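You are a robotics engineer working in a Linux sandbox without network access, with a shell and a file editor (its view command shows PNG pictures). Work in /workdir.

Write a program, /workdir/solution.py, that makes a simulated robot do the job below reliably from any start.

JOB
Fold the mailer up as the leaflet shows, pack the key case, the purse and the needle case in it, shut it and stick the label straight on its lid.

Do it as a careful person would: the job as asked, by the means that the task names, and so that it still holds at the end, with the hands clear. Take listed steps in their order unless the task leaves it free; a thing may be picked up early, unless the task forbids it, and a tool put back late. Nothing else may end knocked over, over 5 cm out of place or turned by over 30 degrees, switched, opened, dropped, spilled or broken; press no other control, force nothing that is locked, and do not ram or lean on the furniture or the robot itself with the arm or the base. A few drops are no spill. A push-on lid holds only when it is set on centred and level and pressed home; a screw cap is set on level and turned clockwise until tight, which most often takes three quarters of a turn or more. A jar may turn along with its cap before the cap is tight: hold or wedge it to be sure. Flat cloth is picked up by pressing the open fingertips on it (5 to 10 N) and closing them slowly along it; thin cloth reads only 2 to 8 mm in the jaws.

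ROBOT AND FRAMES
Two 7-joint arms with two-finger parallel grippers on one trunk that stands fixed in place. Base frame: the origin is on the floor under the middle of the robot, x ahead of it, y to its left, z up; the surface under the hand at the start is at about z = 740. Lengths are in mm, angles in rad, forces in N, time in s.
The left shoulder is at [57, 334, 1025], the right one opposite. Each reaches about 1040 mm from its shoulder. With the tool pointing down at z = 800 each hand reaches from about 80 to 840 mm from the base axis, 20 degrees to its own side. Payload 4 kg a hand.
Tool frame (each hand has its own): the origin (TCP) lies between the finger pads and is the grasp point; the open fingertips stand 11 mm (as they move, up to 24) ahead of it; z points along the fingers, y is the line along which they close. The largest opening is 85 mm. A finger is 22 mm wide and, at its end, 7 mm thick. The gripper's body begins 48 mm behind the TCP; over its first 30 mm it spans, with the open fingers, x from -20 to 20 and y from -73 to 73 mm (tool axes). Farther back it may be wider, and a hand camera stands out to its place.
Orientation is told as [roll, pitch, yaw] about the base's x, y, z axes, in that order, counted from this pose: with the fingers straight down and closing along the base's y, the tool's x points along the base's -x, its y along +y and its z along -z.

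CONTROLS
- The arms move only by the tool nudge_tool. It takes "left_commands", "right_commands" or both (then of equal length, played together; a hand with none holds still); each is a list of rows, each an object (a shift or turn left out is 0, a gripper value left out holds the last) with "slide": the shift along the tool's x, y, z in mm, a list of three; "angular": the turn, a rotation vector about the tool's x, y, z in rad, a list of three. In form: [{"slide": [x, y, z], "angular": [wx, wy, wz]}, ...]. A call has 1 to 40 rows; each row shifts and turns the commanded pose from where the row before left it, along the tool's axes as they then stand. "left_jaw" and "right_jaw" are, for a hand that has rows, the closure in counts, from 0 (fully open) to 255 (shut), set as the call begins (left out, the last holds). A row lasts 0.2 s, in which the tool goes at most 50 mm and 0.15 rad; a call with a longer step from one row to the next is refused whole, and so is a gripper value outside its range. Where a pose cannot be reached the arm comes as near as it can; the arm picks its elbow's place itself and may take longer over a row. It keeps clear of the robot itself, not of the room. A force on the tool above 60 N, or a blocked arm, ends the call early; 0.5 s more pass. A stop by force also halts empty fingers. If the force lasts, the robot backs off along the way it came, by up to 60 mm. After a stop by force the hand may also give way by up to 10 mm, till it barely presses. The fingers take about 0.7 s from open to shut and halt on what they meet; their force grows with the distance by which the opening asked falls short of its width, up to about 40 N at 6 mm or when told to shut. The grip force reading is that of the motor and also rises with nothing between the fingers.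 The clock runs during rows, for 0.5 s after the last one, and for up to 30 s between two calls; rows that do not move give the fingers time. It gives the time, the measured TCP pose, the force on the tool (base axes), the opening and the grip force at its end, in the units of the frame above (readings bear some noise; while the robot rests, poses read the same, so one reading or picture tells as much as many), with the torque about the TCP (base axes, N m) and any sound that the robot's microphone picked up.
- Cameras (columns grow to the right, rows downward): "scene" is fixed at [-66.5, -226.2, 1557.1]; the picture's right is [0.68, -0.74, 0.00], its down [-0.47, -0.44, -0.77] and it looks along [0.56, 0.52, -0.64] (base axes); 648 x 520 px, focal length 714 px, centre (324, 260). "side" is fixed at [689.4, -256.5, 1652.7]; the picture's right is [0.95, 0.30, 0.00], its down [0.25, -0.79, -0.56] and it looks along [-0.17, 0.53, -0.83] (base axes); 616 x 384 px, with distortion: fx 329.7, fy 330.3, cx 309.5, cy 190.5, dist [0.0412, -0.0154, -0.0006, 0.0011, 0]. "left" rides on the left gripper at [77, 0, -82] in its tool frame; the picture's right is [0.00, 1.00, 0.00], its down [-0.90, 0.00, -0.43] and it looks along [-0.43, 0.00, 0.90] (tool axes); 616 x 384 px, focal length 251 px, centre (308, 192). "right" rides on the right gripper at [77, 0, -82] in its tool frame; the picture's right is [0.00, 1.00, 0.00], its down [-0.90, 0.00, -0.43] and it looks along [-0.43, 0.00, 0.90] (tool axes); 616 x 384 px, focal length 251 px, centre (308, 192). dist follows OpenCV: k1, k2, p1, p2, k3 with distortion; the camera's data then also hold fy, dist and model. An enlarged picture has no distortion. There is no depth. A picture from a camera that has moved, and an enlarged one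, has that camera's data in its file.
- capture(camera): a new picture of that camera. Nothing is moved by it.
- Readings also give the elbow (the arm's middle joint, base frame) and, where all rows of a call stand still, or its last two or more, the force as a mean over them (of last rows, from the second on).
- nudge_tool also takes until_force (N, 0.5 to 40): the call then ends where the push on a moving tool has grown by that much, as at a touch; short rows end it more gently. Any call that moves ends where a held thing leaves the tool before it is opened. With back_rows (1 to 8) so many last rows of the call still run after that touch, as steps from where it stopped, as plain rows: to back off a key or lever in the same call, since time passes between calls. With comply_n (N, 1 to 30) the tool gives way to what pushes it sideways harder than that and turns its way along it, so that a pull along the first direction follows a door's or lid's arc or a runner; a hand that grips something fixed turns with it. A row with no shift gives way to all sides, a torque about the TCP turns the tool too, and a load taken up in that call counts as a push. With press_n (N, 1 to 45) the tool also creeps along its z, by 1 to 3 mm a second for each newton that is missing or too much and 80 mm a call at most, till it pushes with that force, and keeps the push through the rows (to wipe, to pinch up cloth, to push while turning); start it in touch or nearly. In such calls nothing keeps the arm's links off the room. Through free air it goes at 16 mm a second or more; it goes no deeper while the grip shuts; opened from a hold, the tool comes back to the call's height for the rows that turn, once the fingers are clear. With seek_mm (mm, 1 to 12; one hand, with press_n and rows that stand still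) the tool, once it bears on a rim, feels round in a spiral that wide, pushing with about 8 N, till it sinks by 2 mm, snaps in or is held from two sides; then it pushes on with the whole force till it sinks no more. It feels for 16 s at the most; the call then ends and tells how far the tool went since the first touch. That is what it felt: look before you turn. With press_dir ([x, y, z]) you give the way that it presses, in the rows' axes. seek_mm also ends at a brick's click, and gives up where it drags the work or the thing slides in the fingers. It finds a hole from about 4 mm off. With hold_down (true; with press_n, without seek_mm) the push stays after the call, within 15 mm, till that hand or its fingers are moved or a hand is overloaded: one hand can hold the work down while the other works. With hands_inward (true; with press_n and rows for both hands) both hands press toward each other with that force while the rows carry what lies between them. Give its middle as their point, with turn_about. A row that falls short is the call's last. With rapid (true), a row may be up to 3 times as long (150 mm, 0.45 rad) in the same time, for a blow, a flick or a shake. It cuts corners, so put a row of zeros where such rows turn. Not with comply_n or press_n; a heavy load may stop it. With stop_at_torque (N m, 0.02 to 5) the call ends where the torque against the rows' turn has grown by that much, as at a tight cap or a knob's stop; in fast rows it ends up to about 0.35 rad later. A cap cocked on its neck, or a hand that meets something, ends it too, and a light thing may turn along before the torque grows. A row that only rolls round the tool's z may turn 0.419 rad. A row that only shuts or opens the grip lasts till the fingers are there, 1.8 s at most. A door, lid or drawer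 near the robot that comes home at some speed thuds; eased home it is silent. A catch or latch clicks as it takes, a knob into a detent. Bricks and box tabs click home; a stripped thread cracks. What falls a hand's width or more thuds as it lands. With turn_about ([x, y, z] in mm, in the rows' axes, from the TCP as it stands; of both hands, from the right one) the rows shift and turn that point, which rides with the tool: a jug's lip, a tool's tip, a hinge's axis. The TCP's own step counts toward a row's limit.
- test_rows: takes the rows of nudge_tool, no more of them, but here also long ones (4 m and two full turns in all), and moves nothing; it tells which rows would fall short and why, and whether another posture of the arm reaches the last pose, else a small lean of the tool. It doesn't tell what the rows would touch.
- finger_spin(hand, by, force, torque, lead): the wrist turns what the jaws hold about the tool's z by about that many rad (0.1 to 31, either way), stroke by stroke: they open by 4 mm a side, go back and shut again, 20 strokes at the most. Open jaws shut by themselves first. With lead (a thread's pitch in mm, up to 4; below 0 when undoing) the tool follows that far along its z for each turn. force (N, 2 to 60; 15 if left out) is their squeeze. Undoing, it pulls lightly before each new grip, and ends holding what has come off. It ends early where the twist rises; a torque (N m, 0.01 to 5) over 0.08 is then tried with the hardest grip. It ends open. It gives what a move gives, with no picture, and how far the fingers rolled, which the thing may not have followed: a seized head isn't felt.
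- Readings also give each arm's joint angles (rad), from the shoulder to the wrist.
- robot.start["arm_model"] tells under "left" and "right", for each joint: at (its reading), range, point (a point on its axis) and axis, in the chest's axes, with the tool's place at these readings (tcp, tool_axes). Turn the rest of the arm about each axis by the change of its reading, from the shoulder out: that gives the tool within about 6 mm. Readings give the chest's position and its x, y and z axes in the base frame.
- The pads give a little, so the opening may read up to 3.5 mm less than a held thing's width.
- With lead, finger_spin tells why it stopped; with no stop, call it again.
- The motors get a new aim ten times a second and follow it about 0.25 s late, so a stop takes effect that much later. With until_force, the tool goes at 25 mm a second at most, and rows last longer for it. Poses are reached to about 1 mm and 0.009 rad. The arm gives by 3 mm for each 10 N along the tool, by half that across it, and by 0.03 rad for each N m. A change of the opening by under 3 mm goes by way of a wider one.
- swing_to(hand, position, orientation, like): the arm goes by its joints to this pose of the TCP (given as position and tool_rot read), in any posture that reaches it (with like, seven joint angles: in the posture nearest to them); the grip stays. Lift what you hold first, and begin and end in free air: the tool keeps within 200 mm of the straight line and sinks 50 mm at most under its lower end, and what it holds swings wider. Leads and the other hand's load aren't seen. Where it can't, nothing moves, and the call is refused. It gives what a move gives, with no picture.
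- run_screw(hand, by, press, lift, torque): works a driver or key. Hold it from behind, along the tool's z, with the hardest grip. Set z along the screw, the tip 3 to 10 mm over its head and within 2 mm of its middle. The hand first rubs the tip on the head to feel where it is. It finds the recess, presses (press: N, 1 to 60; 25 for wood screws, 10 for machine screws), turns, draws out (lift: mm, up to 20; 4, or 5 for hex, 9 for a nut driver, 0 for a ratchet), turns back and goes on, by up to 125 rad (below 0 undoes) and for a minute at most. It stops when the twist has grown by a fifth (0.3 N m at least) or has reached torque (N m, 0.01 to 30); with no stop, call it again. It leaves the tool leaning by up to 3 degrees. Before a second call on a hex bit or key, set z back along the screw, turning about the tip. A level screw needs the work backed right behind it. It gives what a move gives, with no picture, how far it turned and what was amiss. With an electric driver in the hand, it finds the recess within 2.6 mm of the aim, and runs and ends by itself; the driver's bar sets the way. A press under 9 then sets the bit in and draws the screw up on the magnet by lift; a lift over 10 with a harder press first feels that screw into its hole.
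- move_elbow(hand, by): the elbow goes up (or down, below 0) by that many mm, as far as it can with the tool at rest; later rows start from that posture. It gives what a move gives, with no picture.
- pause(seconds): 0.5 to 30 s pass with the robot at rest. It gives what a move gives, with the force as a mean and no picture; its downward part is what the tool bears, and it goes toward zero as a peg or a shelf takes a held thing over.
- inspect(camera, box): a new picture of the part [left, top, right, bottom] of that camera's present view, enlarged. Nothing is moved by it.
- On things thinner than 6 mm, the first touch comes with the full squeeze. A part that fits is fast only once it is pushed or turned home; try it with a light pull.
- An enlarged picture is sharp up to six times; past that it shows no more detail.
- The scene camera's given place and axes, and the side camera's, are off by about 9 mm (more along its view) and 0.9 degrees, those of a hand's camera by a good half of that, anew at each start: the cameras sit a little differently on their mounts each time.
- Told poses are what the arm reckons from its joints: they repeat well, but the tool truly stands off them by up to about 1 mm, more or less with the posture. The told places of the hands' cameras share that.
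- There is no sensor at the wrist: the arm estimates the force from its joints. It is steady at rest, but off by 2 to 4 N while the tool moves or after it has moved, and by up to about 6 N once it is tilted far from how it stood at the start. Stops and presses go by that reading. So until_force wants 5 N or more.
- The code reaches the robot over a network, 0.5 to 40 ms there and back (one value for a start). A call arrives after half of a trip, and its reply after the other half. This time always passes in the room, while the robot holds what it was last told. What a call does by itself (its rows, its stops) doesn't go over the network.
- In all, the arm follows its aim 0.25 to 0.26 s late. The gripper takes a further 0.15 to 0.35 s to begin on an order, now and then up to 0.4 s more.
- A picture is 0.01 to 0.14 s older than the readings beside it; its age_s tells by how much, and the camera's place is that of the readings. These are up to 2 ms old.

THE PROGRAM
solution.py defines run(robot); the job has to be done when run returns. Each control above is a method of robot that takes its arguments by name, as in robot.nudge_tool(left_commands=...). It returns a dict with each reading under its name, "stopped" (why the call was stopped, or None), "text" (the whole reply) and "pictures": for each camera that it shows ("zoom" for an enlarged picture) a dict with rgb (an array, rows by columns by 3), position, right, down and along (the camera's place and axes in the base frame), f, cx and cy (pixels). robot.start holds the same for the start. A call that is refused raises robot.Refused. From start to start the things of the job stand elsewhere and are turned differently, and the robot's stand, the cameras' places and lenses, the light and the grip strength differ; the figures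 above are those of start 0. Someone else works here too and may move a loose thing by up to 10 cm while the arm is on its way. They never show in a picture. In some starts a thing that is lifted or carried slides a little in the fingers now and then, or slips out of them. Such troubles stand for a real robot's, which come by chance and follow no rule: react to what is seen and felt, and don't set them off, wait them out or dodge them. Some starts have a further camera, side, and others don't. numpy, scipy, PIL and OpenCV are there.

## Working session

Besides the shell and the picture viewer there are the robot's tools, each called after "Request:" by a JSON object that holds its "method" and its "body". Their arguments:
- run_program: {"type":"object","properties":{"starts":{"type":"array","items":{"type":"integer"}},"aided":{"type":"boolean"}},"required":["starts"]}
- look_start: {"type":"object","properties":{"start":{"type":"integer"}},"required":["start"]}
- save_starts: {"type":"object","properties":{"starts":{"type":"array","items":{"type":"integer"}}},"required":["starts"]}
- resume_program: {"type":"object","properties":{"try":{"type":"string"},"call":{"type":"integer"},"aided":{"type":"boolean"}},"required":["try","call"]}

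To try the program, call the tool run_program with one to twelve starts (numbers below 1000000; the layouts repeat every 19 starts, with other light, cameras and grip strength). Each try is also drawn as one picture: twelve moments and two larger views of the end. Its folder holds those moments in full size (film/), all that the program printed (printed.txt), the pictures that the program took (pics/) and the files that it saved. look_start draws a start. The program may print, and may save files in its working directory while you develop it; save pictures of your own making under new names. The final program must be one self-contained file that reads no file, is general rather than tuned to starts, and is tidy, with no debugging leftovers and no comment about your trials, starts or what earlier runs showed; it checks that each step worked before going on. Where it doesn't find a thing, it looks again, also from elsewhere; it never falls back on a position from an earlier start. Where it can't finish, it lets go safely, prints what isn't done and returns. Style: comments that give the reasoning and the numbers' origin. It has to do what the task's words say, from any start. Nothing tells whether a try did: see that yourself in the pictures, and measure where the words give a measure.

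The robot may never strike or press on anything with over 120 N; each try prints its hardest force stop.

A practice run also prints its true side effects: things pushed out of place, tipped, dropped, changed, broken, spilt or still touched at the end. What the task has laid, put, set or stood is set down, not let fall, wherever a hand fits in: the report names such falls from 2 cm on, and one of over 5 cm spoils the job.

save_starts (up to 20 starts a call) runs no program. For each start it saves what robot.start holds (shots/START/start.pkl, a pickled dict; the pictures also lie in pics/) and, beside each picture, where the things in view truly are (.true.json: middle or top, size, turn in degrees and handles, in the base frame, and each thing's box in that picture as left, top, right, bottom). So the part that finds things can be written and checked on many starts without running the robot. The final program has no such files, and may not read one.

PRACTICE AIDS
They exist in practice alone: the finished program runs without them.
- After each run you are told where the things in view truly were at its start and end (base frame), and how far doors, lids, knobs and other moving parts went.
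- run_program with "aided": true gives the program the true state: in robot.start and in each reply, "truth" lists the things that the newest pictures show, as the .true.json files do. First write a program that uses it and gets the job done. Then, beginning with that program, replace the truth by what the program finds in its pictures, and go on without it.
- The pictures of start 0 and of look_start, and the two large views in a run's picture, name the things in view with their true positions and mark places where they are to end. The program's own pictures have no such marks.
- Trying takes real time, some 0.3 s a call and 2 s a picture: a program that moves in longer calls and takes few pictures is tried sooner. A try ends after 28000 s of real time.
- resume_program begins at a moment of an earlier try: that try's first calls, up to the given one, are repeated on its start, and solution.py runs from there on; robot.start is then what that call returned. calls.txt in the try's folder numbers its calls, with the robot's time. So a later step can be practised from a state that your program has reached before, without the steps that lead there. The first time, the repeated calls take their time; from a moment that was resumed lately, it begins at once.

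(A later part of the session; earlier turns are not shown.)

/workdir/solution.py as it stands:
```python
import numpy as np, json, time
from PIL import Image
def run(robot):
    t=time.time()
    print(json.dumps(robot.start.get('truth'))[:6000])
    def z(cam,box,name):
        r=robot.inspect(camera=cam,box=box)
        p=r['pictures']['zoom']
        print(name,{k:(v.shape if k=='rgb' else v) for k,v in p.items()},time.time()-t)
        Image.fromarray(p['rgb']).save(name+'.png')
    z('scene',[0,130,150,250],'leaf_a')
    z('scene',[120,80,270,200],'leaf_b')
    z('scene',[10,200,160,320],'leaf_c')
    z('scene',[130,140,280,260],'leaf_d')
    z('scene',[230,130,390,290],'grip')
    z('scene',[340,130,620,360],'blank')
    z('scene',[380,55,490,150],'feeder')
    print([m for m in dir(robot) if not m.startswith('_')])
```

View /workdir/tmp/a.png

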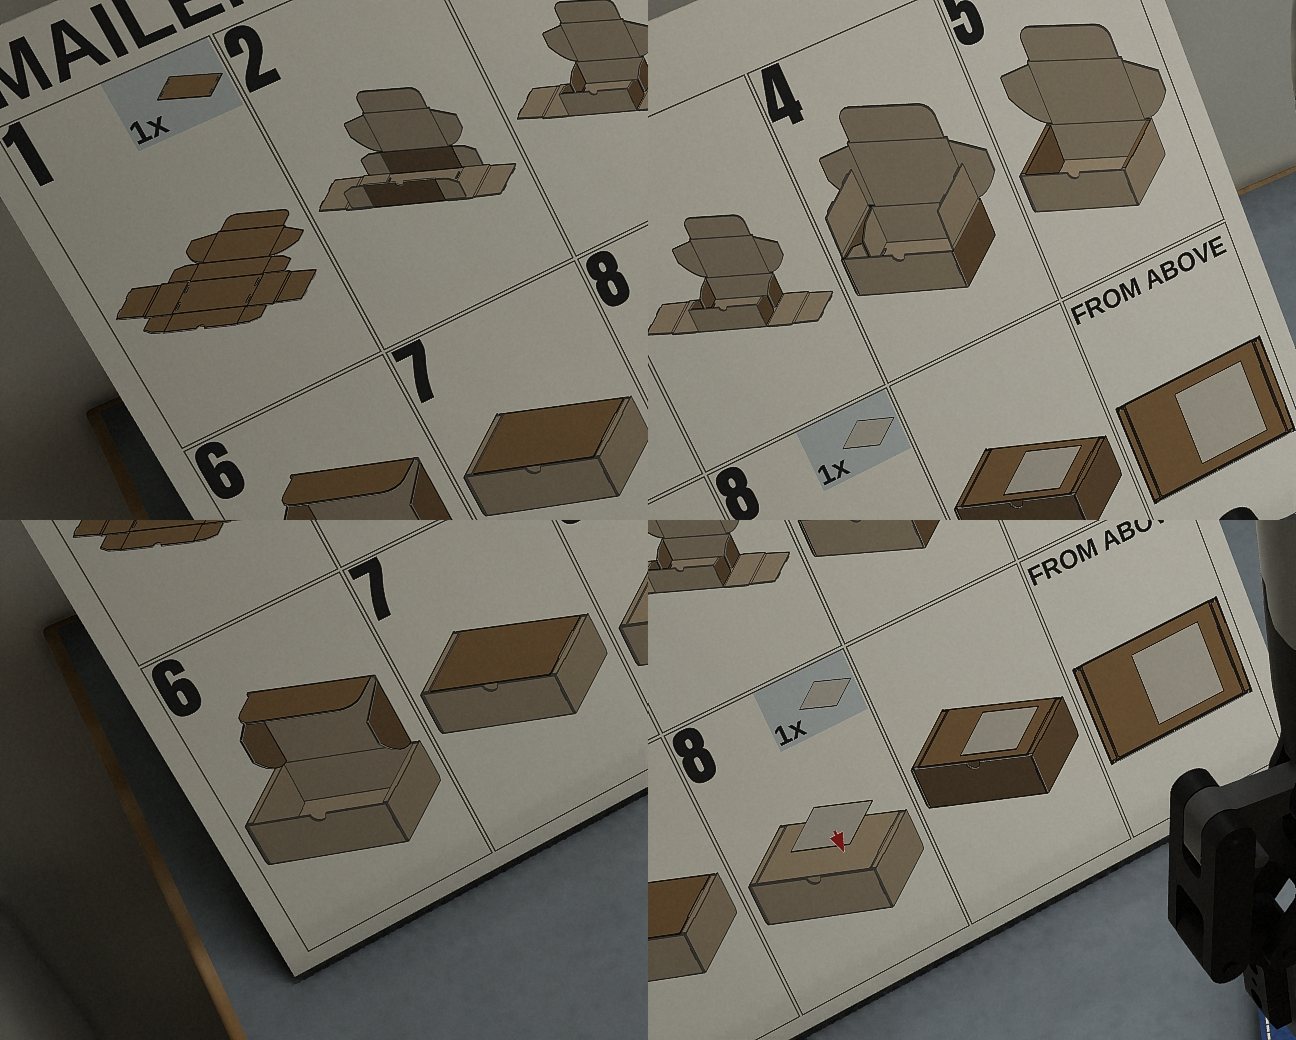

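View /workdir/tmp/b.png

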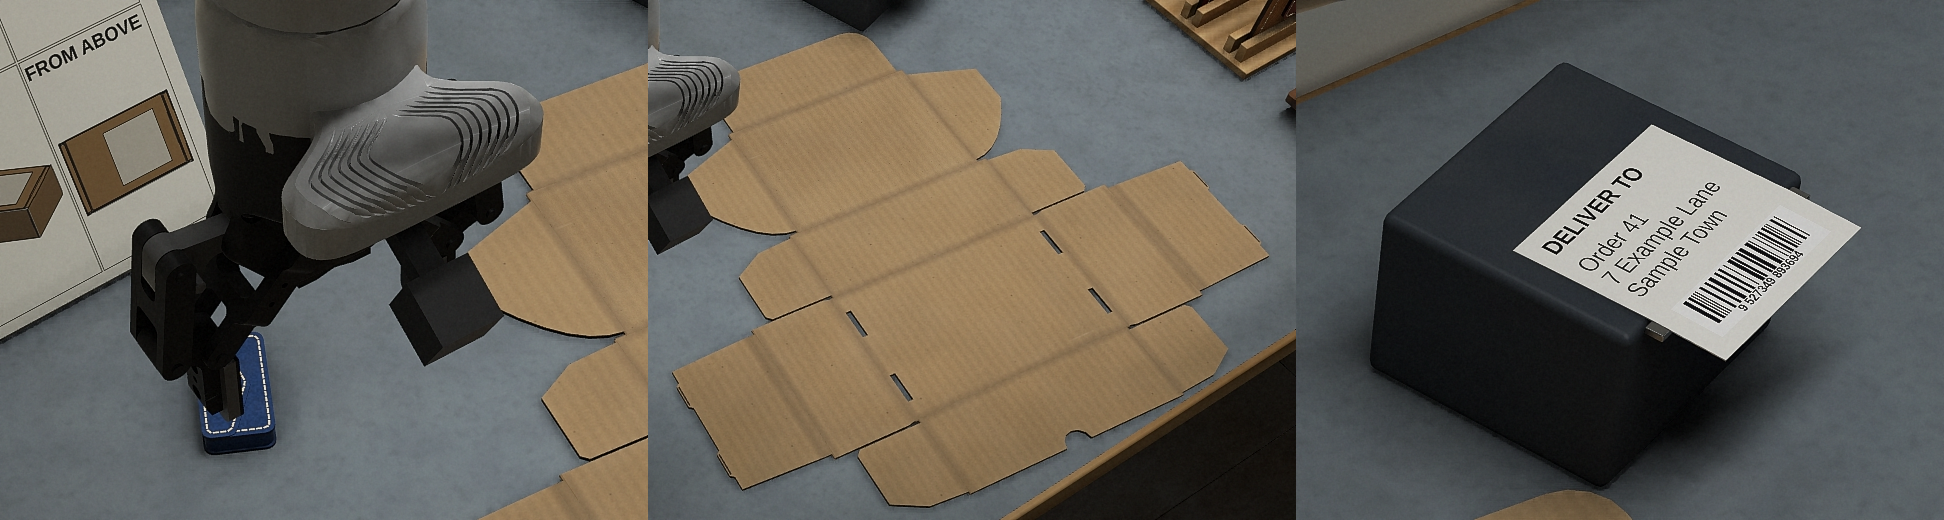

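```bash
mkdir -p /workdir/dev && cd /workdir; cat > dev/lib0.py <<'EOF'
import numpy as np, json, time
from scipy.spatial.transform import Rotation as Rot
from PIL import Image
np.set_printoptions(precision=1,suppress=True,linewidth=160)
R0=np.diag([-1.,1,-1])
def rpy2R(a): return Rot.from_euler('xyz',a).as_matrix()@R0
def R2rpy(R): return Rot.from_matrix(R@R0.T).as_euler('xyz')
def Rz(d): return Rot.from_euler('z',d,degrees=True).as_matrix()
def Ry(d): return Rot.from_euler('y',d,degrees=True).as_matrix()
def Rx(d): return Rot.from_euler('x',d,degrees=True).as_matrix()
def V(*a): return np.array(a,float)
class B:
    def __init__(s,robot):
        s.r=robot; s.last=robot.start; s.t0=time.time(); s.T={}; s.upd(robot.start); s.n=0
    def upd(s,r):
        if 'left_position' in r: s.last=r
        t=r.get('truth')
        if t:
            if isinstance(t,dict): t=t['things']
            s.seen=[x['name'] for x in t]
            for x in t: s.T[x['name']]=x
        return r
    def pose(s,h): return np.array(s.last[h+'_position'],float),rpy2R(s.last[h+'_tool_rot'])
    def F(s,h): return np.array(s.last[h+'_contact_force'])
    def go(s,L=None,R=None,step=40,ang=.13,lj=None,rj=None,hold=0,**kw):
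        paths={h:p for h,p in (('left',L),('right',R)) if p is not None}
        paths={h:(p if isinstance(p,list) else [p]) for h,p in paths.items()}
        cur={h:s.pose(h) for h in paths}
        rows={h:[] for h in paths}
        for i in range(max(len(p) for p in paths.values())):
            tg={h:paths[h][min(i,len(paths[h])-1)] for h in paths}
            n=1
            for h in paths:
                n=max(n,int(np.ceil(np.linalg.norm(tg[h][0]-cur[h][0])/step)),int(np.ceil(Rot.from_matrix(cur[h][1].T@tg[h][1]).magnitude()/ang)))
            for h in paths:
                p,Rm=cur[h]; d=(tg[h][0]-p)/n; w=Rot.from_matrix(Rm.T@tg[h][1]).as_rotvec()/n
                for k in range(n):
                    rows[h].append({'slide':(Rm.T@d).tolist(),'angular':w.tolist()}); Rm=Rm@Rot.from_rotvec(w).as_matrix()
                cur[h]=tg[h]
        for h in rows: rows[h]+=[{'slide':[0,0,0]}]*hold
        N=len(next(iter(rows.values())))
        for a in range(0,N,40):
            k=dict(kw)
            for h in rows: k[h+'_commands']=rows[h][a:a+40]
            if lj is not None: k['left_jaw']=lj
            if rj is not None: k['right_jaw']=rj
            r=s.upd(s.r.nudge_tool(**k)); s.n+=1
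            if r['stopped']: print('  stopped:',r['stopped']); break
        return r
    def rep(s,tag=''):
        l=s.last
        print(tag,'t%.1f w%.0f'%(l['t'],time.time()-s.t0),'L',l['left_position'],l['left_contact_force'],l['left_grip_width'],'R',l['right_position'],l['right_contact_force'],l['right_grip_width'],[x for x in l['text'].split('\n') if 'sound' in x or 'hear' in x])
    def snap(s,cam,name=None):
        r=s.upd(s.r.capture(camera=cam)); p=r['pictures'][cam]
        if name: Image.fromarray(p['rgb']).save(name+'.png')
        return p
    def zoom(s,cam,box,name=None):
        r=s.upd(s.r.inspect(camera=cam,box=[int(x) for x in box])); p=r['pictures']['zoom']
        if name: Image.fromarray(p['rgb']).save(name+'.png')
        return p
    def angles(s):
        m=s.T['mailer']
        print('    mailer',m['centre'],m['yaw'],m['tilt'],{n[7:]:s.T[n]['now'] for n in s.seen if 'now' in s.T[n]})
EOF
cat dev/lib0.py - > solution.py <<'EOF'
def run(robot):
    b=B(robot)
    c=V(*b.T['mailer']['centre']); print(c)
    b.rep()
    Rm=Ry(25.4)@R0
    r=b.go(R=(V(400,-50,1050),R0),L=(c+V(70,0,200),Rm))
    print(r['text']); print({k:type(v) for k,v in r.items()}, list(r['pictures']))
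    b.rep()
    b.snap('left','top'); b.angles()
    for i,(dx,dy) in enumerate([(-60,-130),(-60,130),(80,-110),(80,110),(220,-90),(220,90),(0,0)]):
        b.go(L=(c+V(dx+35,dy,120),Rm)); b.rep()
        b.snap('left')
        b.angles()
        b.zoom('left',[158,60,458,247],'z%d'%i)
    for n,t in b.T.items(): print(t)
    # gripper from the side
    b.go(L=(c+V(0,100,150),R0),R=(c+V(0,-230,150),Rz(90)@Ry(-64.6)@R0),lj=255)
    b.rep()
    b.snap('right','g0')
    b.go(L=(c+V(0,100,150),Rz(90)@R0))
    b.snap('right','g1')
    b.go(L=(c+V(0,100,150),Rz(90)@R0),lj=0,hold=4)
    b.snap('right','g2')
    b.rep()
EOF
```

```text
(no output)
```

Request:
{"method": "run_program", "body": {"starts": [12], "aided": true}}

```text
start 12: the program ran to its end; ended at 29 s after 29 calls; force stops 0; side effects: none; picture: runs/003_start12/film.png
truly, at the start (base frame, mm): mailer middle [516.0, 251.0, 741.0], turned -89.0 degrees; key case middle [454.0, 633.0, 748.0], turned 70.0 degrees; mailer inside top [520.0, 251.0, 743.0], turned -89.0 degrees; purse middle [682.0, 603.0, 749.0], turned 159.0 degrees; needle case middle [645.0, 478.0, 748.0], turned 106.0 degrees; label middle [651.0, 0.0, 815.0], turned -75.0 degrees; mailer right front ear middle [425.0, 126.0, 741.0], turned to -0.0 degrees (shut 90.0, open 0.0); mailer left inner wall middle [511.0, 459.0, 741.0], turned to 0.0 degrees (shut 90.0, open 0.0); mailer right wall top middle [521.0, 80.0, 741.0], turned to 0.0 degrees (shut 90.0, open 0.0); mailer right inner wall middle [521.0, 43.0, 741.0], turned to 0.0 degrees (shut 90.0, open 0.0); mailer right outer wall middle [520.0, 118.0, 741.0], turned to 0.0 degrees (shut 90.0, open 0.0); mailer left wall top middle [512.0,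 421.0, 741.0], turned to 0.0 degrees (shut 90.0, open 0.0); mailer front wall middle [421.0, 248.0, 741.0], turned to 0.0 degrees (shut 90.0, open 0.0); mailer left outer wall middle [513.0, 384.0, 741.0], turned to 0.0 degrees (shut 90.0, open 0.0); mailer left front ear middle [419.0, 371.0, 741.0], turned to -0.0 degrees (shut 90.0, open 0.0); mailer left back ear middle [608.0, 375.0, 741.0], turned to 0.0 degrees (shut 90.0, open 0.0)
truly, at the end (base frame, mm): mailer middle [516.0, 251.0, 741.0], turned -89.0 degrees; key case middle [454.0, 633.0, 748.0], turned 70.0 degrees; mailer inside top [520.0, 251.0, 743.0], turned -89.0 degrees; purse middle [682.0, 603.0, 749.0], turned 159.0 degrees; needle case middle [645.0, 478.0, 748.0], turned 106.0 degrees; label middle [651.0, 0.0, 815.0], turned -75.0 degrees; mailer left outer wall middle [513.0, 384.0, 741.0], turned to 0.0 degrees (shut 90.0, open 0.0); mailer left wall top middle [512.0, 421.0, 741.0], turned to 0.0 degrees (shut 90.0, open 0.0); mailer right inner wall middle [521.0, 43.0, 741.0], turned to 0.0 degrees (shut 90.0, open 0.0); mailer left back ear middle [608.0, 375.0, 741.0], turned to 0.0 degrees (shut 90.0, open 0.0); mailer left front ear middle [419.0, 371.0, 741.0], turned to -0.0 degrees (shut 90.0, open 0.0); mailer left inner wall middle [511.0, 459.0, 741.0], turned to 0.0 degrees (shut 90.0, open 0.0); mailer right wall top middle [521.0, 80.0, 741.0], turned to 0.0 degrees (shut 90.0, open 0.0); mailer right outer wall middle [520.0, 118.0, 741.0], turned to 0.0 degrees (shut 90.0, open 0.0); mailer back wall middle [612.0, 253.0, 741.0], turned to -0.0 degrees (shut 90.0, open 0.0); mailer front wall middle [421.0, 248.0, 741.0], turned to 0.0 degrees (shut 90.0, open 0.0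)
truly, parts that move: mailer right front ear turns from 90 (shut) to 0 (open) degrees: -0 at the start, -0 to -0 on the way, -0 at the end; mailer left inner wall turns from 90 (shut) to 0 (open) degrees: 0 at the start, 0 to 0 on the way, 0 at the end; mailer right wall top turns from 90 (shut) to 0 (open) degrees: 0 at the start, 0 to 0 on the way, 0 at the end; mailer right inner wall turns from 90 (shut) to 0 (open) degrees: 0 at the start, 0 to 0 on the way, 0 at the end; mailer right outer wall turns from 90 (shut) to 0 (open) degrees: 0 at the start, 0 to 0 on the way, 0 at the end; mailer left wall top turns from 90 (shut) to 0 (open) degrees: 0 at the start, 0 to 0 on the way, 0 at the end; mailer front wall turns from 90 (shut) to 0 (open) degrees: 0 at the start, 0 to 0 on the way, 0 at the end; mailer left outer wall turns from 90 (shut) to 0 (open) degrees: 0 at the start, 0 to 0 on the way, 0 at the end
12.0, 421.0, 741.0], 'moves': 'turns', 'axis': [1.0, 0.02, 0.0], 'pivot': [512.0, 418.0, 741.0], 'now': 0.0, 'shut_open': [90.0, 0.0]}
{'name': 'mailer front wall', 'centre': [421.0, 248.0, 741.0], 'moves': 'turns', 'axis': [-0.02, 1.0, 0.0], 'pivot': [455.0, 249.0, 741.0], 'now': 0.0, 'shut_open': [90.0, 0.0]}
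{'name': 'mailer left outer wall', 'centre': [513.0, 384.0, 741.0], 'moves': 'turns', 'axis': [1.0, 0.02, 0.0], 'pivot': [514.0, 349.0, 741.0], 'now': 0.0, 'shut_open': [90.0, 0.0]}
{'name': 'mailer left front ear', 'centre': [419.0, 371.0, 741.0], 'handles': [[422.0, 393.0, 741.0]], 'moves': 'turns', 'axis': [1.0, 0.02, 0.0], 'pivot': [417.0, 343.0, 741.0], 'now': -0.0, 'shut_open': [90.0, 0.0]}
{'name': 'mailer left back ear', 'centre': [608.0, 375.0, 741.0], 'handles': [[604.0, 397.0, 741.0]], 'moves': 'turns', 'axis': [1.0, 0.02, 0.0], 'pivot': [611.0, 348.0, 741.0], 'now': 0.0, 'shut_open': [90.0, 0.0]}
{'name': 'mailer back wall', 'centre': [612.0, 253.0, 741.0], 'moves': 'turns', 'axis': [0.02, -1.0, 0.0], 'pivot': [578.0, 252.0, 741.0], 'now': -0.0, 'shut_open': [90.0, 0.0]}
{'name': 'mailer lid', 'centre': [707.0, 255.0, 741.0], 'moves': 'turns', 'axis': [0.02, -1.0, 0.0], 'pivot': [647.0, 254.0, 741.0], 'now': -0.0, 'shut_open': [90.0, 0.0]}
{'name': 'mailer right back ear', 'centre': [614.0, 130.0, 741.0], 'handles': [[611.0, 109.0, 741.0]], 'moves': 'turns', 'axis': [-1.0, -0.02, 0.0], 'pivot': [615.0, 158.0, 741.0], 'now': 0.0, 'shut_open': [90.0, 0.0]}
{'name': 'mailer right lid wing', 'centre': [710.0, 143.0, 741.0], 'handles': [[723.0, 117.0, 741.0]], 'moves': 'turns', 'axis': [-1.0, -0.02, 0.0], 'pivot': [707.0, 168.0, 741.0], 'now': 0.0, 'shut_open': [90.0, 0.0]}
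{'name': 'mailer left lid wing', 'centre': [704.0, 368.0, 741.0], 'handles': [[716.0, 395.0, 741.0]], 'moves': 'turns', 'axis': [1.0, 0.02, 0.0], 'pivot': [703.0, 342.0, 741.0], 'now': 0.0, 'shut_open': [90.0, 0.0]}
{'name': 'label feeder', 'centre': [686.0, 10.0, 777.0], 'size': [120.0, 118.0, 75.0], 'yaw': -75.0, 'tilt': 0, 'foot_top_z': [740.0, 815.0]}
{'name': 'mailer tuck flap', 'centre': [797.0, 258.0, 741.0], 'handles': [[821.0, 258.0, 741.0]], 'moves': 'turns', 'axis': [0.02, -1.0, 0.0], 'pivot': [766.0, 257.0, 741.0], 'now': -0.0, 'shut_open': [90.0, 0.0]}
 t24.2 w42 L [518.5, 345.2, 889.3] [1.8, -1.4, 0.4] 0.0 R [500.6, 11.4, 911.6] [-0.9, 3.4, -0.6] 85.3 []
 t28.6 w52 L [515.1, 350.3, 889.9] [0.7, -1.0, 1.0] 85.3 R [500.3, 11.5, 911.7] [-0.3, 3.4, -0.9] 85.3 []
```

```bash
cd /workdir; cut -c1-260 runs/003_start12/printed.txt | head -52; cat runs/003_start12/calls.txt | tr '\n' ';'; cat > dev/mont.py <<'EOF'
import sys
from PIL import Image
# mont.py out cols scale files...
out,cols,sc=sys.argv[1],int(sys.argv[2]),float(sys.argv[3]); ims=[Image.open(f).convert('RGB') for f in sys.argv[4:]]
ims=[i.resize((int(i.width*sc),int(i.height*sc)),Image.LANCZOS) for i in ims]
w=max(i.width for i in ims); h=max(i.height for i in ims)
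W=Image.new('RGB',(w*cols,h*((len(ims)+cols-1)//cols)))
for k,i in enumerate(ims): W.paste(i,((k%cols)*w,(k//cols)*h))
W.save(out)
EOF
cd runs/003_start12; python3 ../../dev/mont.py ../../tmp/a.png 2 1 top.png g0.png g1.png g2.png
```

```text
[516. 251. 741.]
 t0.0 w0 L [477.9, 581.2, 1005.5] [0.0, 0.0, 0.0] 85.3 R [370.0, 68.1, 1003.4] [0.0, 0.0, 0.0] 85.3 []
t: 3.2
left_position: [586.2, 251.8, 942.1]
left_tool_rot: [0.002, 0.445, 0.0]
left_contact_force: [-0.1, -0.3, -1.1]
left_wrist_torque: [0.23, 0.04, -0.23]
left_grip_width: 85.3
left_grasp_force: 0.0
left_joint angles: [0.286, 1.014, 0.569, 0.707, -0.44, 1.951, -3.063]
left_elbow: [406.0, 235.0, 1244.1]
right_position: [400.2, -49.4, 1050.5]
right_tool_rot: [0.002, 0.0, -0.001]
right_contact_force: [1.5, 0.2, -0.2]
right_wrist_torque: [-0.04, 0.25, 0.18]
right_grip_width: 85.3
right_grasp_force: 0.1
right_joint angles: [0.693, 0.321, 0.009, 1.454, -0.003, 1.365, 2.457]
right_elbow: [166.1, -249.0, 1424.0]
left joints allow a turn about the tool's z of: [6.283, 0.0]
right joints allow a turn about the tool's z of: [6.283, -0.698]
chest position: [-0.0, 0.1, 1024.7]
chest axes: [[1.0, 0.0, 0.0], [0.0, 1.0, 0.0], [0.0, 0.0, 1.0]]
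{'stopped': <class 'NoneType'>, 'text': <class 'str'>, 't': <class 'float'>, 'left_position': <class 'list'>, 'left_tool_rot': <class 'list'>, 'left_contact_force': <class 'list'>, 'left_wrist_torque': <class 'list'>, 'left_grip_width': <class 'float'>, 'left_
 t3.2 w4 L [586.2, 251.8, 942.1] [-0.1, -0.3, -1.1] 85.3 R [400.2, -49.4, 1050.5] [1.5, 0.2, -0.2] 85.3 []
    mailer [516.0, 251.0, 741.0] -89.0 0 {'back wall': -0.0, 'lid': -0.0, 'right back ear': 0.0, 'left back ear': 0.0, 'right outer wall': 0.0, 'left outer wall': 0.0, 'right lid wing': 0.0, 'front wall': 0.0, 'left lid wing': 0.0, 'right wall top': 0.0}
 t5.7 w8 L [490.5, 119.8, 859.6] [1.3, 0.5, 1.0] 85.3 R [400.1, -49.6, 1050.5] [1.4, 0.1, -0.3] 85.3 []
    mailer [516.0, 251.0, 741.0] -89.0 0 {'right outer wall': 0.0, 'right wall top': 0.0, 'right front ear': -0.0, 'right inner wall': 0.0, 'right back ear': 0.0, 'front wall': 0.0, 'back wall': -0.0, 'right lid wing': 0.0, 'lid': -0.0}
 t8.6 w13 L [491.4, 380.2, 860.9] [1.5, -1.5, 0.1] 85.3 R [400.1, -49.7, 1050.4] [1.0, 0.3, -0.6] 85.3 []
    mailer [516.0, 251.0, 741.0] -89.0 0 {'left outer wall': 0.0, 'left wall top': 0.0, 'left front ear': -0.0, 'left inner wall': 0.0, 'left back ear': 0.0, 'front wall': 0.0, 'back wall': -0.0, 'left lid wing': 0.0, 'lid': -0.0, 'right front ear': -0.0}
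 t11.3 w18 L [610.0, 175.5, 861.7] [1.9, 1.6, -1.1] 85.3 R [400.1, -49.6, 1050.4] [1.2, 0.2, -0.4] 85.3 []
    mailer [516.0, 251.0, 741.0] -89.0 0 {'right back ear': 0.0, 'back wall': -0.0, 'right lid wing': 0.0, 'right outer wall': 0.0, 'lid': -0.0, 'right wall top': 0.0, 'right inner wall': 0.0, 'right front ear': -0.0, 'left back ear': 0.0}
 t13.2 w22 L [630.7, 362.4, 859.1] [0.1, 2.1, -2.1] 85.3 R [400.1, -49.2, 1050.6] [1.3, 1.0, -0.4] 85.3 []
    mailer [516.0, 251.0, 741.0] -89.0 0 {'left back ear': 0.0, 'left lid wing': 0.0, 'back wall': -0.0, 'left outer wall': 0.0, 'lid': -0.0, 'left wall top': 0.0, 'left inner wall': 0.0, 'tuck flap': -0.0, 'left front ear': -0.0, 'right back ear': 0.0}
 t15.8 w26 L [650.4, 332.6, 859.5] [2.9, -0.2, -0.7] 85.3 R [400.1, -49.6, 1050.4] [1.0, 0.7, -0.1] 85.3 []
    mailer [516.0, 251.0, 741.0] -89.0 0 {'left back ear': 0.0, 'left lid wing': 0.0, 'back wall': -0.0, 'lid': -0.0, 'left outer wall': 0.0, 'left wall top': 0.0, 'tuck flap': -0.0, 'left inner wall': 0.0, 'right lid wing': 0.0, 'right back ear': 0.0}
 t17.5 w29 L [651.4, 333.8, 859.5] [0.0, -0.8, -0.5] 85.3 R [400.1, -49.6, 1050.5] [0.9, 0.8, -0.3] 85.3 []
    mailer [516.0, 251.0, 741.0] -89.0 0 {'left back ear': 0.0, 'left lid wing': 0.0, 'back wall': -0.0, 'lid': -0.0, 'left outer wall': 0.0, 'left wall top': 0.0, 'tuck flap': -0.0, 'left inner wall': 0.0, 'right lid wing': 0.0, 'right back ear': 0.0}
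 t19.3 w33 L [550.7, 250.8, 861.0] [1.2, -1.4, -1.2] 85.3 R [400.1, -49.6, 1050.3] [0.9, 1.2, -0.1] 85.3 []
    mailer [516.0, 251.0, 741.0] -89.0 0 {'back wall': -0.0, 'front wall': 0.0, 'right back ear': 0.0, 'right outer wall': 0.0, 'left back ear': 0.0, 'left outer wall': 0.0, 'lid': -0.0, 'right wall top': 0.0, 'left wall top': 0.0, 'right front ear': -0.0}
{'name': 'mailer', 'centre': [516.0, 251.0, 741.0], 'size': [196.0, 123.0, 3.0], 'yaw': -89.0, 'tilt': 0, 'foot_top_z': [740.0, 743.0]}
{'name': 'key case', 'centre': [454.0, 633.0, 748.0], 'size': [95.0, 48.0, 17.0], 'yaw': 70.0, 'tilt': 0, 'foot_top_z': [740.0, 757.0]}
{'name': 'mailer inside', 'top': [520.0, 251.0, 743.0], 'size': [152.0, 96.0], 'yaw': -89.0}
{'name': 'purse', 'centre': [682.0, 603.0, 749.0], 'size': [76.0, 52.0, 18.0], 'yaw': 159.0, 'tilt': 0, 'foot_top_z': [740.0, 758.0]}
{'name': 'needle case', 'centre': [645.0, 478.0, 748.0], 'size': [70.0, 40.0, 16.0], 'yaw': 106.0, 'tilt': 0, 'foot_top_z': [740.0, 756.0]}
{'name': 'label', 'centre': [651.0, 0.0, 815.0], 'size': [92.0, 92.0, 0.0], 'yaw': -75.0, 'tilt': 0, 'foot_top_z': [814.0, 816.0]}
{'name': 'mailer right front ear', 'centre': [425.0, 126.0, 741.0], 'handles': [[429.0, 104.0, 741.0]], 'moves': 'turns', 'axis': [-1.0, -0.02, 0.0], 'pivot': [422.0, 153.0, 741.0], 'now': -0.0, 'shut_open': [90.0, 0.0]}
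{'name': 'mailer left inner wall', 'centre': [511.0, 459.0, 741.0], 'handles': [[511.0, 485.0, 741.0]], 'moves': 'turns', 'axis': [1.0, 0.02, 0.0], 'pivot': [512.0, 425.0, 741.0], 'now': 0.0, 'shut_open': [90.0, 0.0]}
{'name': 'mailer right wall top', 'centre': [521.0, 80.0, 741.0], 'moves': 'turns', 'axis': [-1.0, -0.02, 0.0], 'pivot': [520.0, 83.0, 741.0], 'now': 0.0, 'shut_open': [90.0, 0.0]}
{'name': 'mailer right inner wall', 'centre': [521.0, 43.0, 741.0], 'handles': [[522.0, 16.0, 741.0]], 'moves': 'turns', 'axis': [-1.0, -0.02, 0.0], 'pivot': [521.0, 77.0, 741.0], 'now': 0.0, 'shut_open': [90.0, 0.0]}
{'name': 'mailer right outer wall', 'centre': [520.0, 118.0, 741.0], 'moves': 'turns', 'axis': [-1.0, -0.02, 0.0], 'pivot': [519.0, 152.0, 741.0], 'now': 0.0, 'shut_open': [90.0, 0.0]}
{'name': 'mailer left wall top', 'centre': [512.0, 421.0, 741.0], 'moves': 'turns', 'axis': [1.0, 0.02, 0.0], 'pivot': [512.0, 418.0, 741.0], 'now': 0.0, 'shut_open': [90.0, 0.0]}
1 3.2 s nudge_tool;2 3.2 s capture;3 5.7 s nudge_tool;4 5.7 s capture;5 5.7 s inspect;6 8.6 s nudge_tool;7 8.6 s capture;8 8.7 s inspect;9 11.3 s nudge_tool;10 11.3 s capture;11 11.4 s inspect;12 13.2 s nudge_tool;13 13.3 s capture;14 13.3 s inspect;15 15.8 s nudge_tool;16 15.8 s capture;17 15.9 s inspect;18 17.5 s nudge_tool;19 17.6 s capture;20 17.6 s inspect;21 19.3 s nudge_tool;22 19.4 s capture;23 19.4 s inspect;24 24.2 s nudge_tool;25 24.2 s capture;26 27.2 s nudge_tool;27 27.2 s capture;28 28.6 s nudge_tool;29 28.6 s capture;
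```

View /workdir/tmp/a.png

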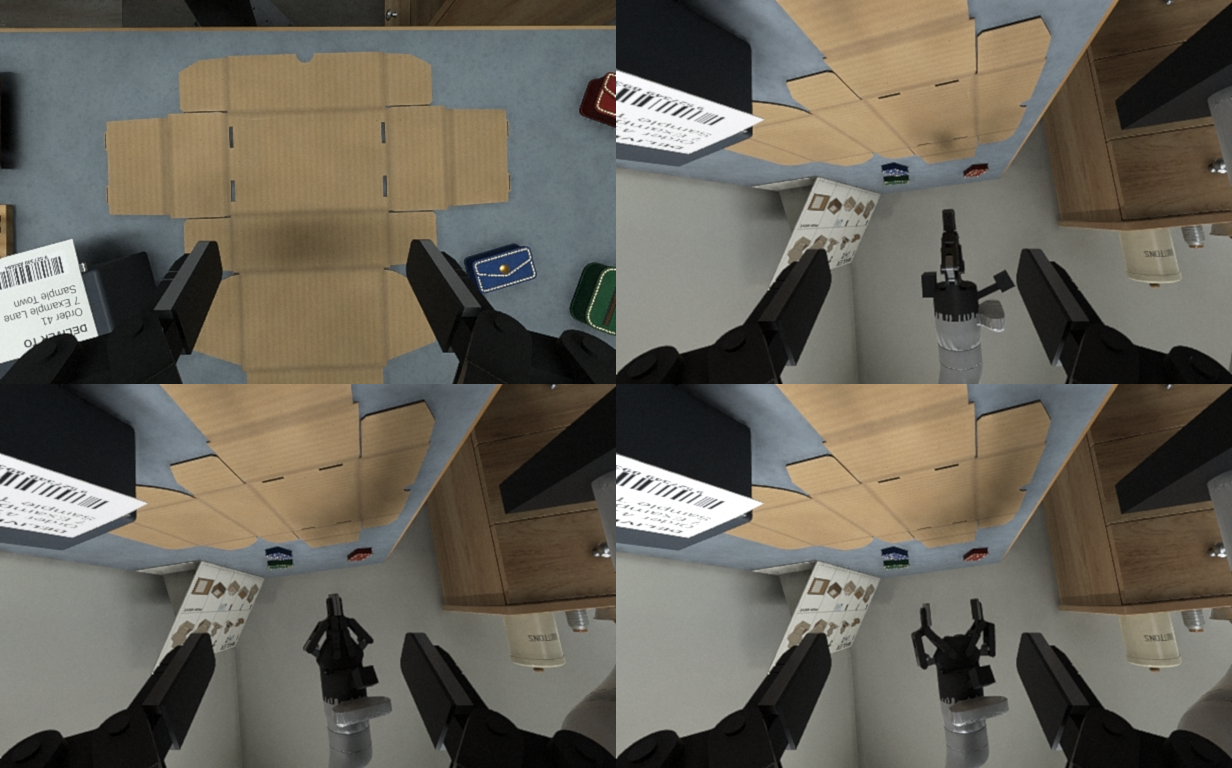

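```bash
cd /workdir; ls runs/003_start12/pics | grep png | tr '\n' ' '; cat > dev/ortho.py <<'EOF'
import json,cv2,numpy as np,sys
def load(f):
    c=json.load(open(f+'.json')); c['rgb']=cv2.imread(f+'.png')[:,:,::-1]
    for k in ('position','right','down','along'): c[k]=np.array(c[k])
    return c
def proj(c,P):
    d=P-c['position']; z=d@c['along']
    return np.stack([c['cx']+c['f']*(d@c['right'])/z,c['cy']+c['f']*(d@c['down'])/z],-1)
def ortho(c,o,U,Vv,ur,vr,s):
    u=np.arange(ur[0],ur[1],1/s); v=np.arange(vr[1],vr[0],-1/s)
    P=o+u[None,:,None]*U+v[:,None,None]*Vv
    m=proj(c,P).astype(np.float32)-.5
    return cv2.remap(np.ascontiguousarray(c['rgb']),m[...,0],m[...,1],cv2.INTER_CUBIC)
def grid(im,ur,vr,s,st=20):
    im=im.copy()
    for u in range(int(np.ceil(ur[0]/st)*st),int(ur[1]),st):
        x=int((u-ur[0])*s); ov=im.copy(); cv2.line(ov,(x,0),(x,im.shape[0]),(0,255,255),1); im=cv2.addWeighted(im,.75,ov,.25,0); cv2.putText(im,str(u),(x+1,10),0,.35,(255,255,0),1)
    for v in range(int(np.ceil(vr[0]/st)*st),int(vr[1]),st):
        y=int((vr[1]-v)*s); ov=im.copy(); cv2.line(ov,(0,y),(im.shape[1],y),(0,255,255),1); im=cv2.addWeighted(im,.75,ov,.25,0); cv2.putText(im,str(v),(0,y-1),0,.35,(255,255,0),1)
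    return im
EOF
python3 -c "
import sys; sys.path.insert(0,'dev')
from ortho import *
import glob
fs=sorted(glob.glob('runs/003_start12/pics/*left.png'))
print(fs)
a=np.radians(-88.7); U=np.array([np.cos(a),np.sin(a),0]); W=np.array([-np.sin(a),np.cos(a),0])
c=load(fs[1][:-4])
ur,vr=(-260,260),(-150,330)
im=ortho(c,np.array([516.3,251,743]),U,W,ur,vr,2.2)
cv2.imwrite('tmp/a.png',grid(im,ur,vr,2.2)[:,:,::-1])
"
```

```text
000_left.png 000_right.png 000_scene.png 000_side.png 002_left.png 005_left.png 006_zoom.png 008_left.png 009_zoom.png 012_left.png 013_zoom.png 015_left.png 016_zoom.png 018_left.png 019_zoom.png 022_left.png 023_zoom.png 025_left.png 026_zoom.png 029_right.png 031_right.png 033_right.png ['runs/003_start12/pics/000_left.png', 'runs/003_start12/pics/002_left.png', 'runs/003_start12/pics/005_left.png', 'runs/003_start12/pics/008_left.png', 'runs/003_start12/pics/012_left.png', 'runs/003_start12/pics/015_left.png', 'runs/003_start12/pics/018_left.png', 'runs/003_start12/pics/022_left.png', 'runs/003_start12/pics/025_left.png']
```

View /workdir/tmp/a.png

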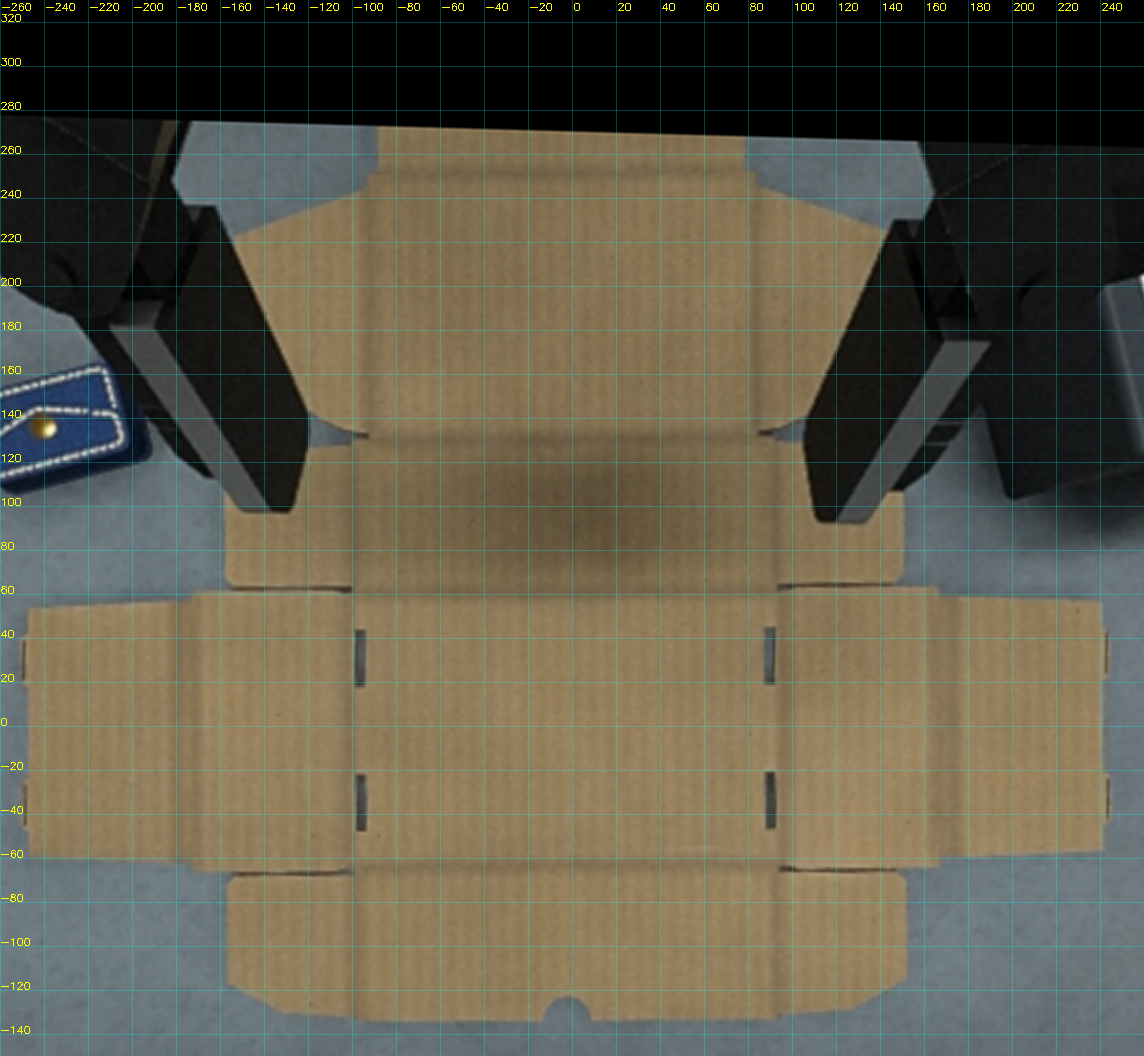

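```bash
cd /workdir; python3 -c "
import json,glob,numpy as np,collections
np.set_printoptions(precision=2,suppress=True)
A=collections.defaultdict(list)
for s in range(19):
    T={}
    for f in glob.glob(f'shots/{s}/pics/*.true.json'):
        for t in json.load(open(f))['things']: T[t['name']]=t
    m=T['mailer']; a=np.radians(m['yaw']); R=np.array([[np.cos(a),-np.sin(a),0],[np.sin(a),np.cos(a),0],[0,0,1]]); c=np.array(m['centre'])
    for n,t in T.items():
        if 'pivot' in t:
            A[n+' piv'].append(R.T@(t['pivot']-c)); A[n+' ctr'].append(R.T@(t['centre']-c))
            if 'handles' in t: A[n+' h'].append(R.T@(t['handles'][0]-c))
    A['inside'].append(R.T@(T['mailer inside']['top']-c))
    if 'label feeder' in T:
        l=T['label']; a=np.radians(l['yaw']); R=np.array([[np.cos(a),-np.sin(a),0],[np.sin(a),np.cos(a),0],[0,0,1]]); A['feeder'].append(R.T@(np.array(T['label feeder']['centre'])-l['centre']))
for n in sorted(A): print(n,len(A[n]),np.mean(A[n],0)[:2])
"
python3 -c "
import sys; sys.path.insert(0,'dev')
from ortho import *
a=np.radians(-88.7); U=np.array([np.cos(a),np.sin(a),0]); W=np.array([-np.sin(a),np.cos(a),0])
ims=[]
for f,ur,vr in (('005_left',(60,260),(-150,80)),('018_left',(-180,20),(90,320))):
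  c=load('runs/003_start12/pics/'+f)
  im=ortho(c,np.array([516.3,251,743]),U,W,ur,vr,4)
  ims.append(grid(im,ur,vr,4,10))
cv2.imwrite('tmp/a.png',np.hstack(ims)[:,:,::-1])
"
```

```text
feeder 3 [ 0.65 36.56]
inside 19 [-0.01  3.78]
mailer back wall ctr 5 [-0.19 96.35]
mailer back wall piv 5 [-0.25 61.23]
mailer front wall ctr 13 [  0.27 -95.73]
mailer front wall piv 13 [  0.15 -61.57]
mailer left back ear ctr 7 [-122.46   94.7 ]
mailer left back ear h 7 [-144.34   90.8 ]
mailer left back ear piv 7 [-95.08  96.67]
mailer left front ear ctr 13 [-122.28  -94.97]
mailer left front ear h 13 [-144.19  -91.09]
mailer left front ear piv 13 [-94.71 -97.02]
mailer left inner wall ctr 16 [-208.05   -0.59]
mailer left inner wall h 16 [-234.32   -0.69]
mailer left inner wall piv 16 [-173.98   -0.49]
mailer left lid wing ctr 2 [-112.94  190.48]
mailer left lid wing h 2 [-139.63  202.11]
mailer left lid wing piv 2 [-87.43 188.03]
mailer left outer wall ctr 11 [-132.96   -0.25]
mailer left outer wall piv 11 [-98.49  -0.27]
mailer left wall top ctr 14 [-170.77   -0.37]
mailer left wall top piv 14 [-167.22   -0.48]
mailer lid ctr 1 [ -0.54 190.52]
mailer lid piv 1 [  0.06 130.15]
mailer right back ear ctr 11 [122.42  95.01]
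mailer right back ear h 11 [144.35  91.02]
mailer right back ear piv 11 [94.62 96.99]
mailer right front ear ctr 15 [122.66 -94.42]
mailer right front ear h 15 [144.52 -90.42]
mailer right front ear piv 15 [ 95.07 -96.62]
mailer right inner wall ctr 17 [208.08   0.38]
mailer right inner wall h 17 [234.48   0.5 ]
mailer right inner wall piv 17 [174.18   0.34]
mailer right lid wing ctr 4 [112.53 190.82]
mailer right lid wing h 4 [138.82 203.16]
mailer right lid wing piv 4 [ 86.92 189.1 ]
mailer right outer wall ctr 16 [132.96   0.33]
mailer right outer wall piv 16 [98.35  0.17]
mailer right wall top ctr 16 [170.88   0.48]
mailer right wall top piv 16 [167.36   0.32]
mailer tuck flap ctr 1 [  0.26 280.44]
mailer tuck flap h 1 [ -0.14 303.76]
mailer tuck flap piv 1 [ -0.25 249.56]
```

View /workdir/tmp/a.png

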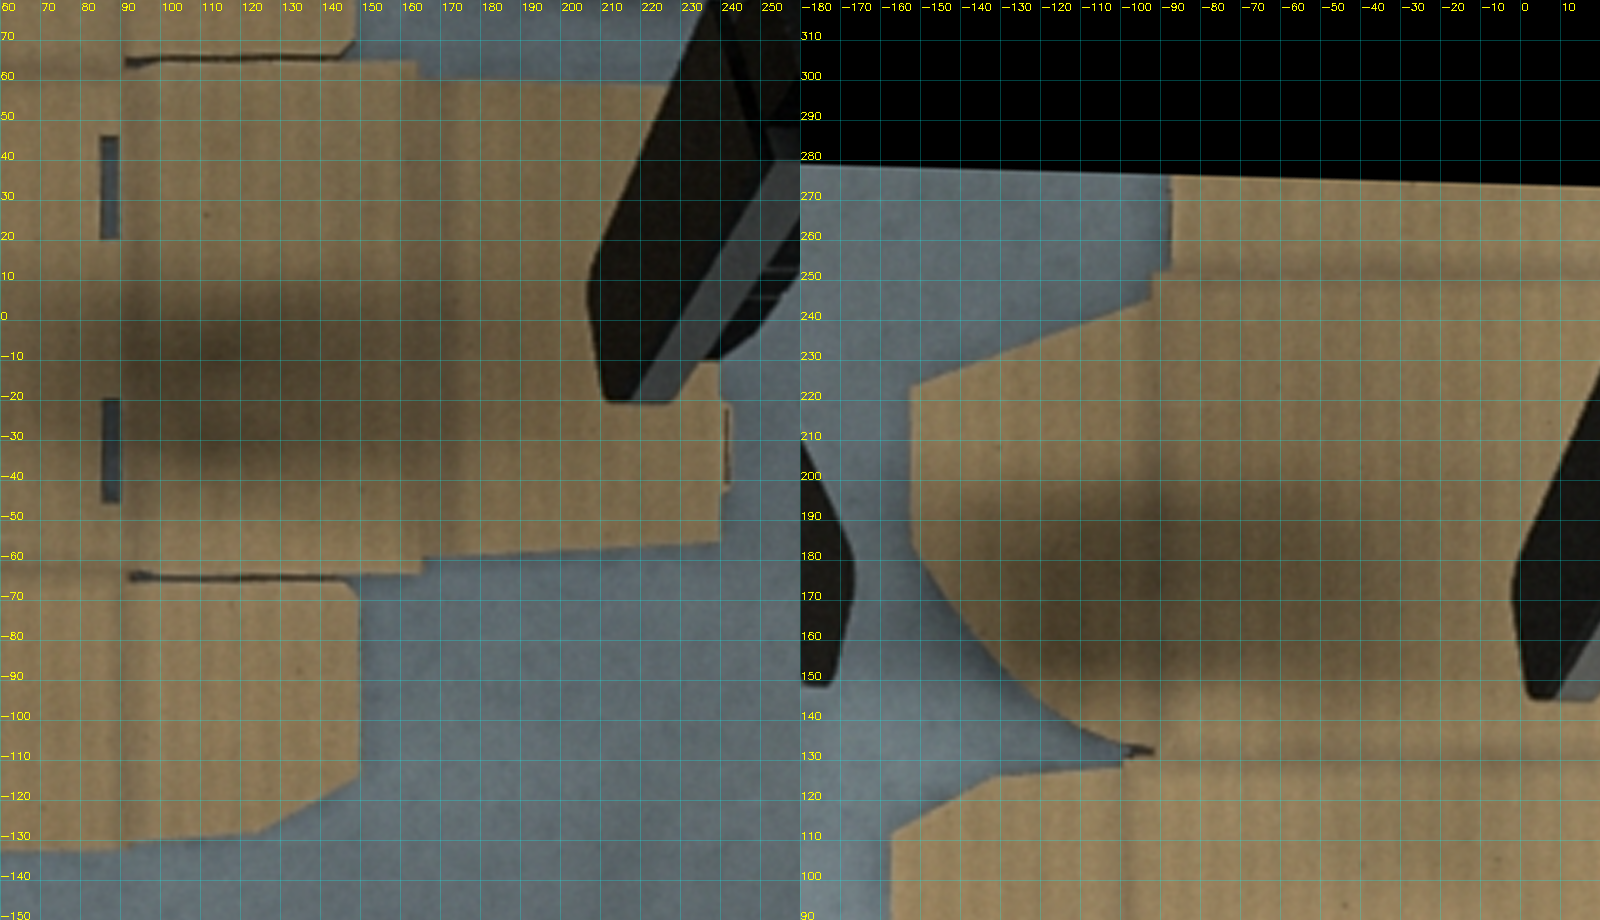

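```bash
cd /workdir; cat >> dev/lib0.py <<'EOF'
def unit(v): v=np.array(v,float); return v/np.linalg.norm(v)
def frame(z,x):
    z=unit(z); x=np.array(x,float); x=unit(x-z*(x@z)); return np.stack([x,np.cross(z,x),z],1)
def sd(a): return np.sin(np.radians(a))
def cd(a): return np.cos(np.radians(a))
class M:
    def __init__(s,c,yaw): s.c=np.array([c[0],c[1],740.]); s.R=Rz(yaw)
    def P(s,p,Rl,off=(0,0,24)):
        R=s.R@Rl; return s.c+s.R@V(*p)-R@V(*off),R
    def loc(s,pose,off=(0,0,24)): return s.R.T@(pose[0]+pose[1]@V(*off)-s.c)
EOF
cat dev/lib0.py - > solution.py <<'EOF'
def run(robot):
    b=B(robot)
    m=M(b.T['mailer']['centre'],-88.7)
    # right hand holds
    Rr=frame([-sd(40),0,-cd(40)],[0,-1,0])
    Rl=frame([0,0,-1],[-1,0,0])
    print(R2rpy(m.R@Rr),R2rpy(m.R@Rl))
    b.go(R=m.P((60,20,150),Rr),L=m.P((-250,-145,150),Rl),lj=255,rj=255); b.rep()
    b.go(R=m.P((60,20,20),Rr),L=m.P((-50,-145,15),Rl)); b.rep(); print(b.last['text'])
    r=b.go(R=m.P((60,20,0),Rr),until_force=6,step=3); b.rep(); print(m.loc(b.pose('right')))
    r=robot.nudge_tool(right_commands=[{'slide':[0,0,0]}]*4,press_n=12,hold_down=True,press_dir=(b.pose('right')[1].T@V(0,0,-1)).tolist()); b.upd(r); b.rep(); print(m.loc(b.pose('right')))
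    r=b.go(L=m.P((-50,-145,-8),Rl),until_force=6,step=2); b.rep(); print(m.loc(b.pose('left')))
    r=b.upd(robot.pause(seconds=.5)); b.rep();  p=m.loc(b.pose('left')); print(p)
    b.go(L=m.P((-50,-145,1),Rl)); b.rep(); print(m.loc(b.pose('left')))
    def st(tag):
        b.snap('left'); print(tag,m.loc(b.pose('left')),'F',m.R.T@b.F('left'),'FR',m.R.T@b.F('right')); b.angles()
    # near face of fingers is 7 mm from the middle
    def arc(a,r): return m.P((-50,-61.4-r*cd(a)-7,1.5+r*sd(a)-1.0),Rl)
    b.go(L=arc(0,67),step=3); st('push')
    b.go(L=[arc(a,67) for a in (3,6,9,12,15)]); st('15')
    b.go(L=[arc(a,64) for a in (20,25,30)]); st('30')
    b.snap('scene','s1')
    # slide down behind the wall and push
    def arc2(a,r): return m.P((-50,-61.4-r*cd(a)-1.5*sd(a)-7,1.5+r*sd(a)-1.5*cd(a)),Rl)
    for A in (45,60,90,110,130):
        b.go(L=[arc2(a,50) for a in np.arange(30,A+1,5)]); st('at %d'%A)
        b.go(L=[arc2(a,50) for a in np.arange(A,29,-5)]); st('back')
    b.upd(robot.pause(seconds=10)); st('10s')
    b.upd(robot.pause(seconds=30)); st('40s')
    b.snap('scene','s2')
EOF
```

```text
(no output)
```

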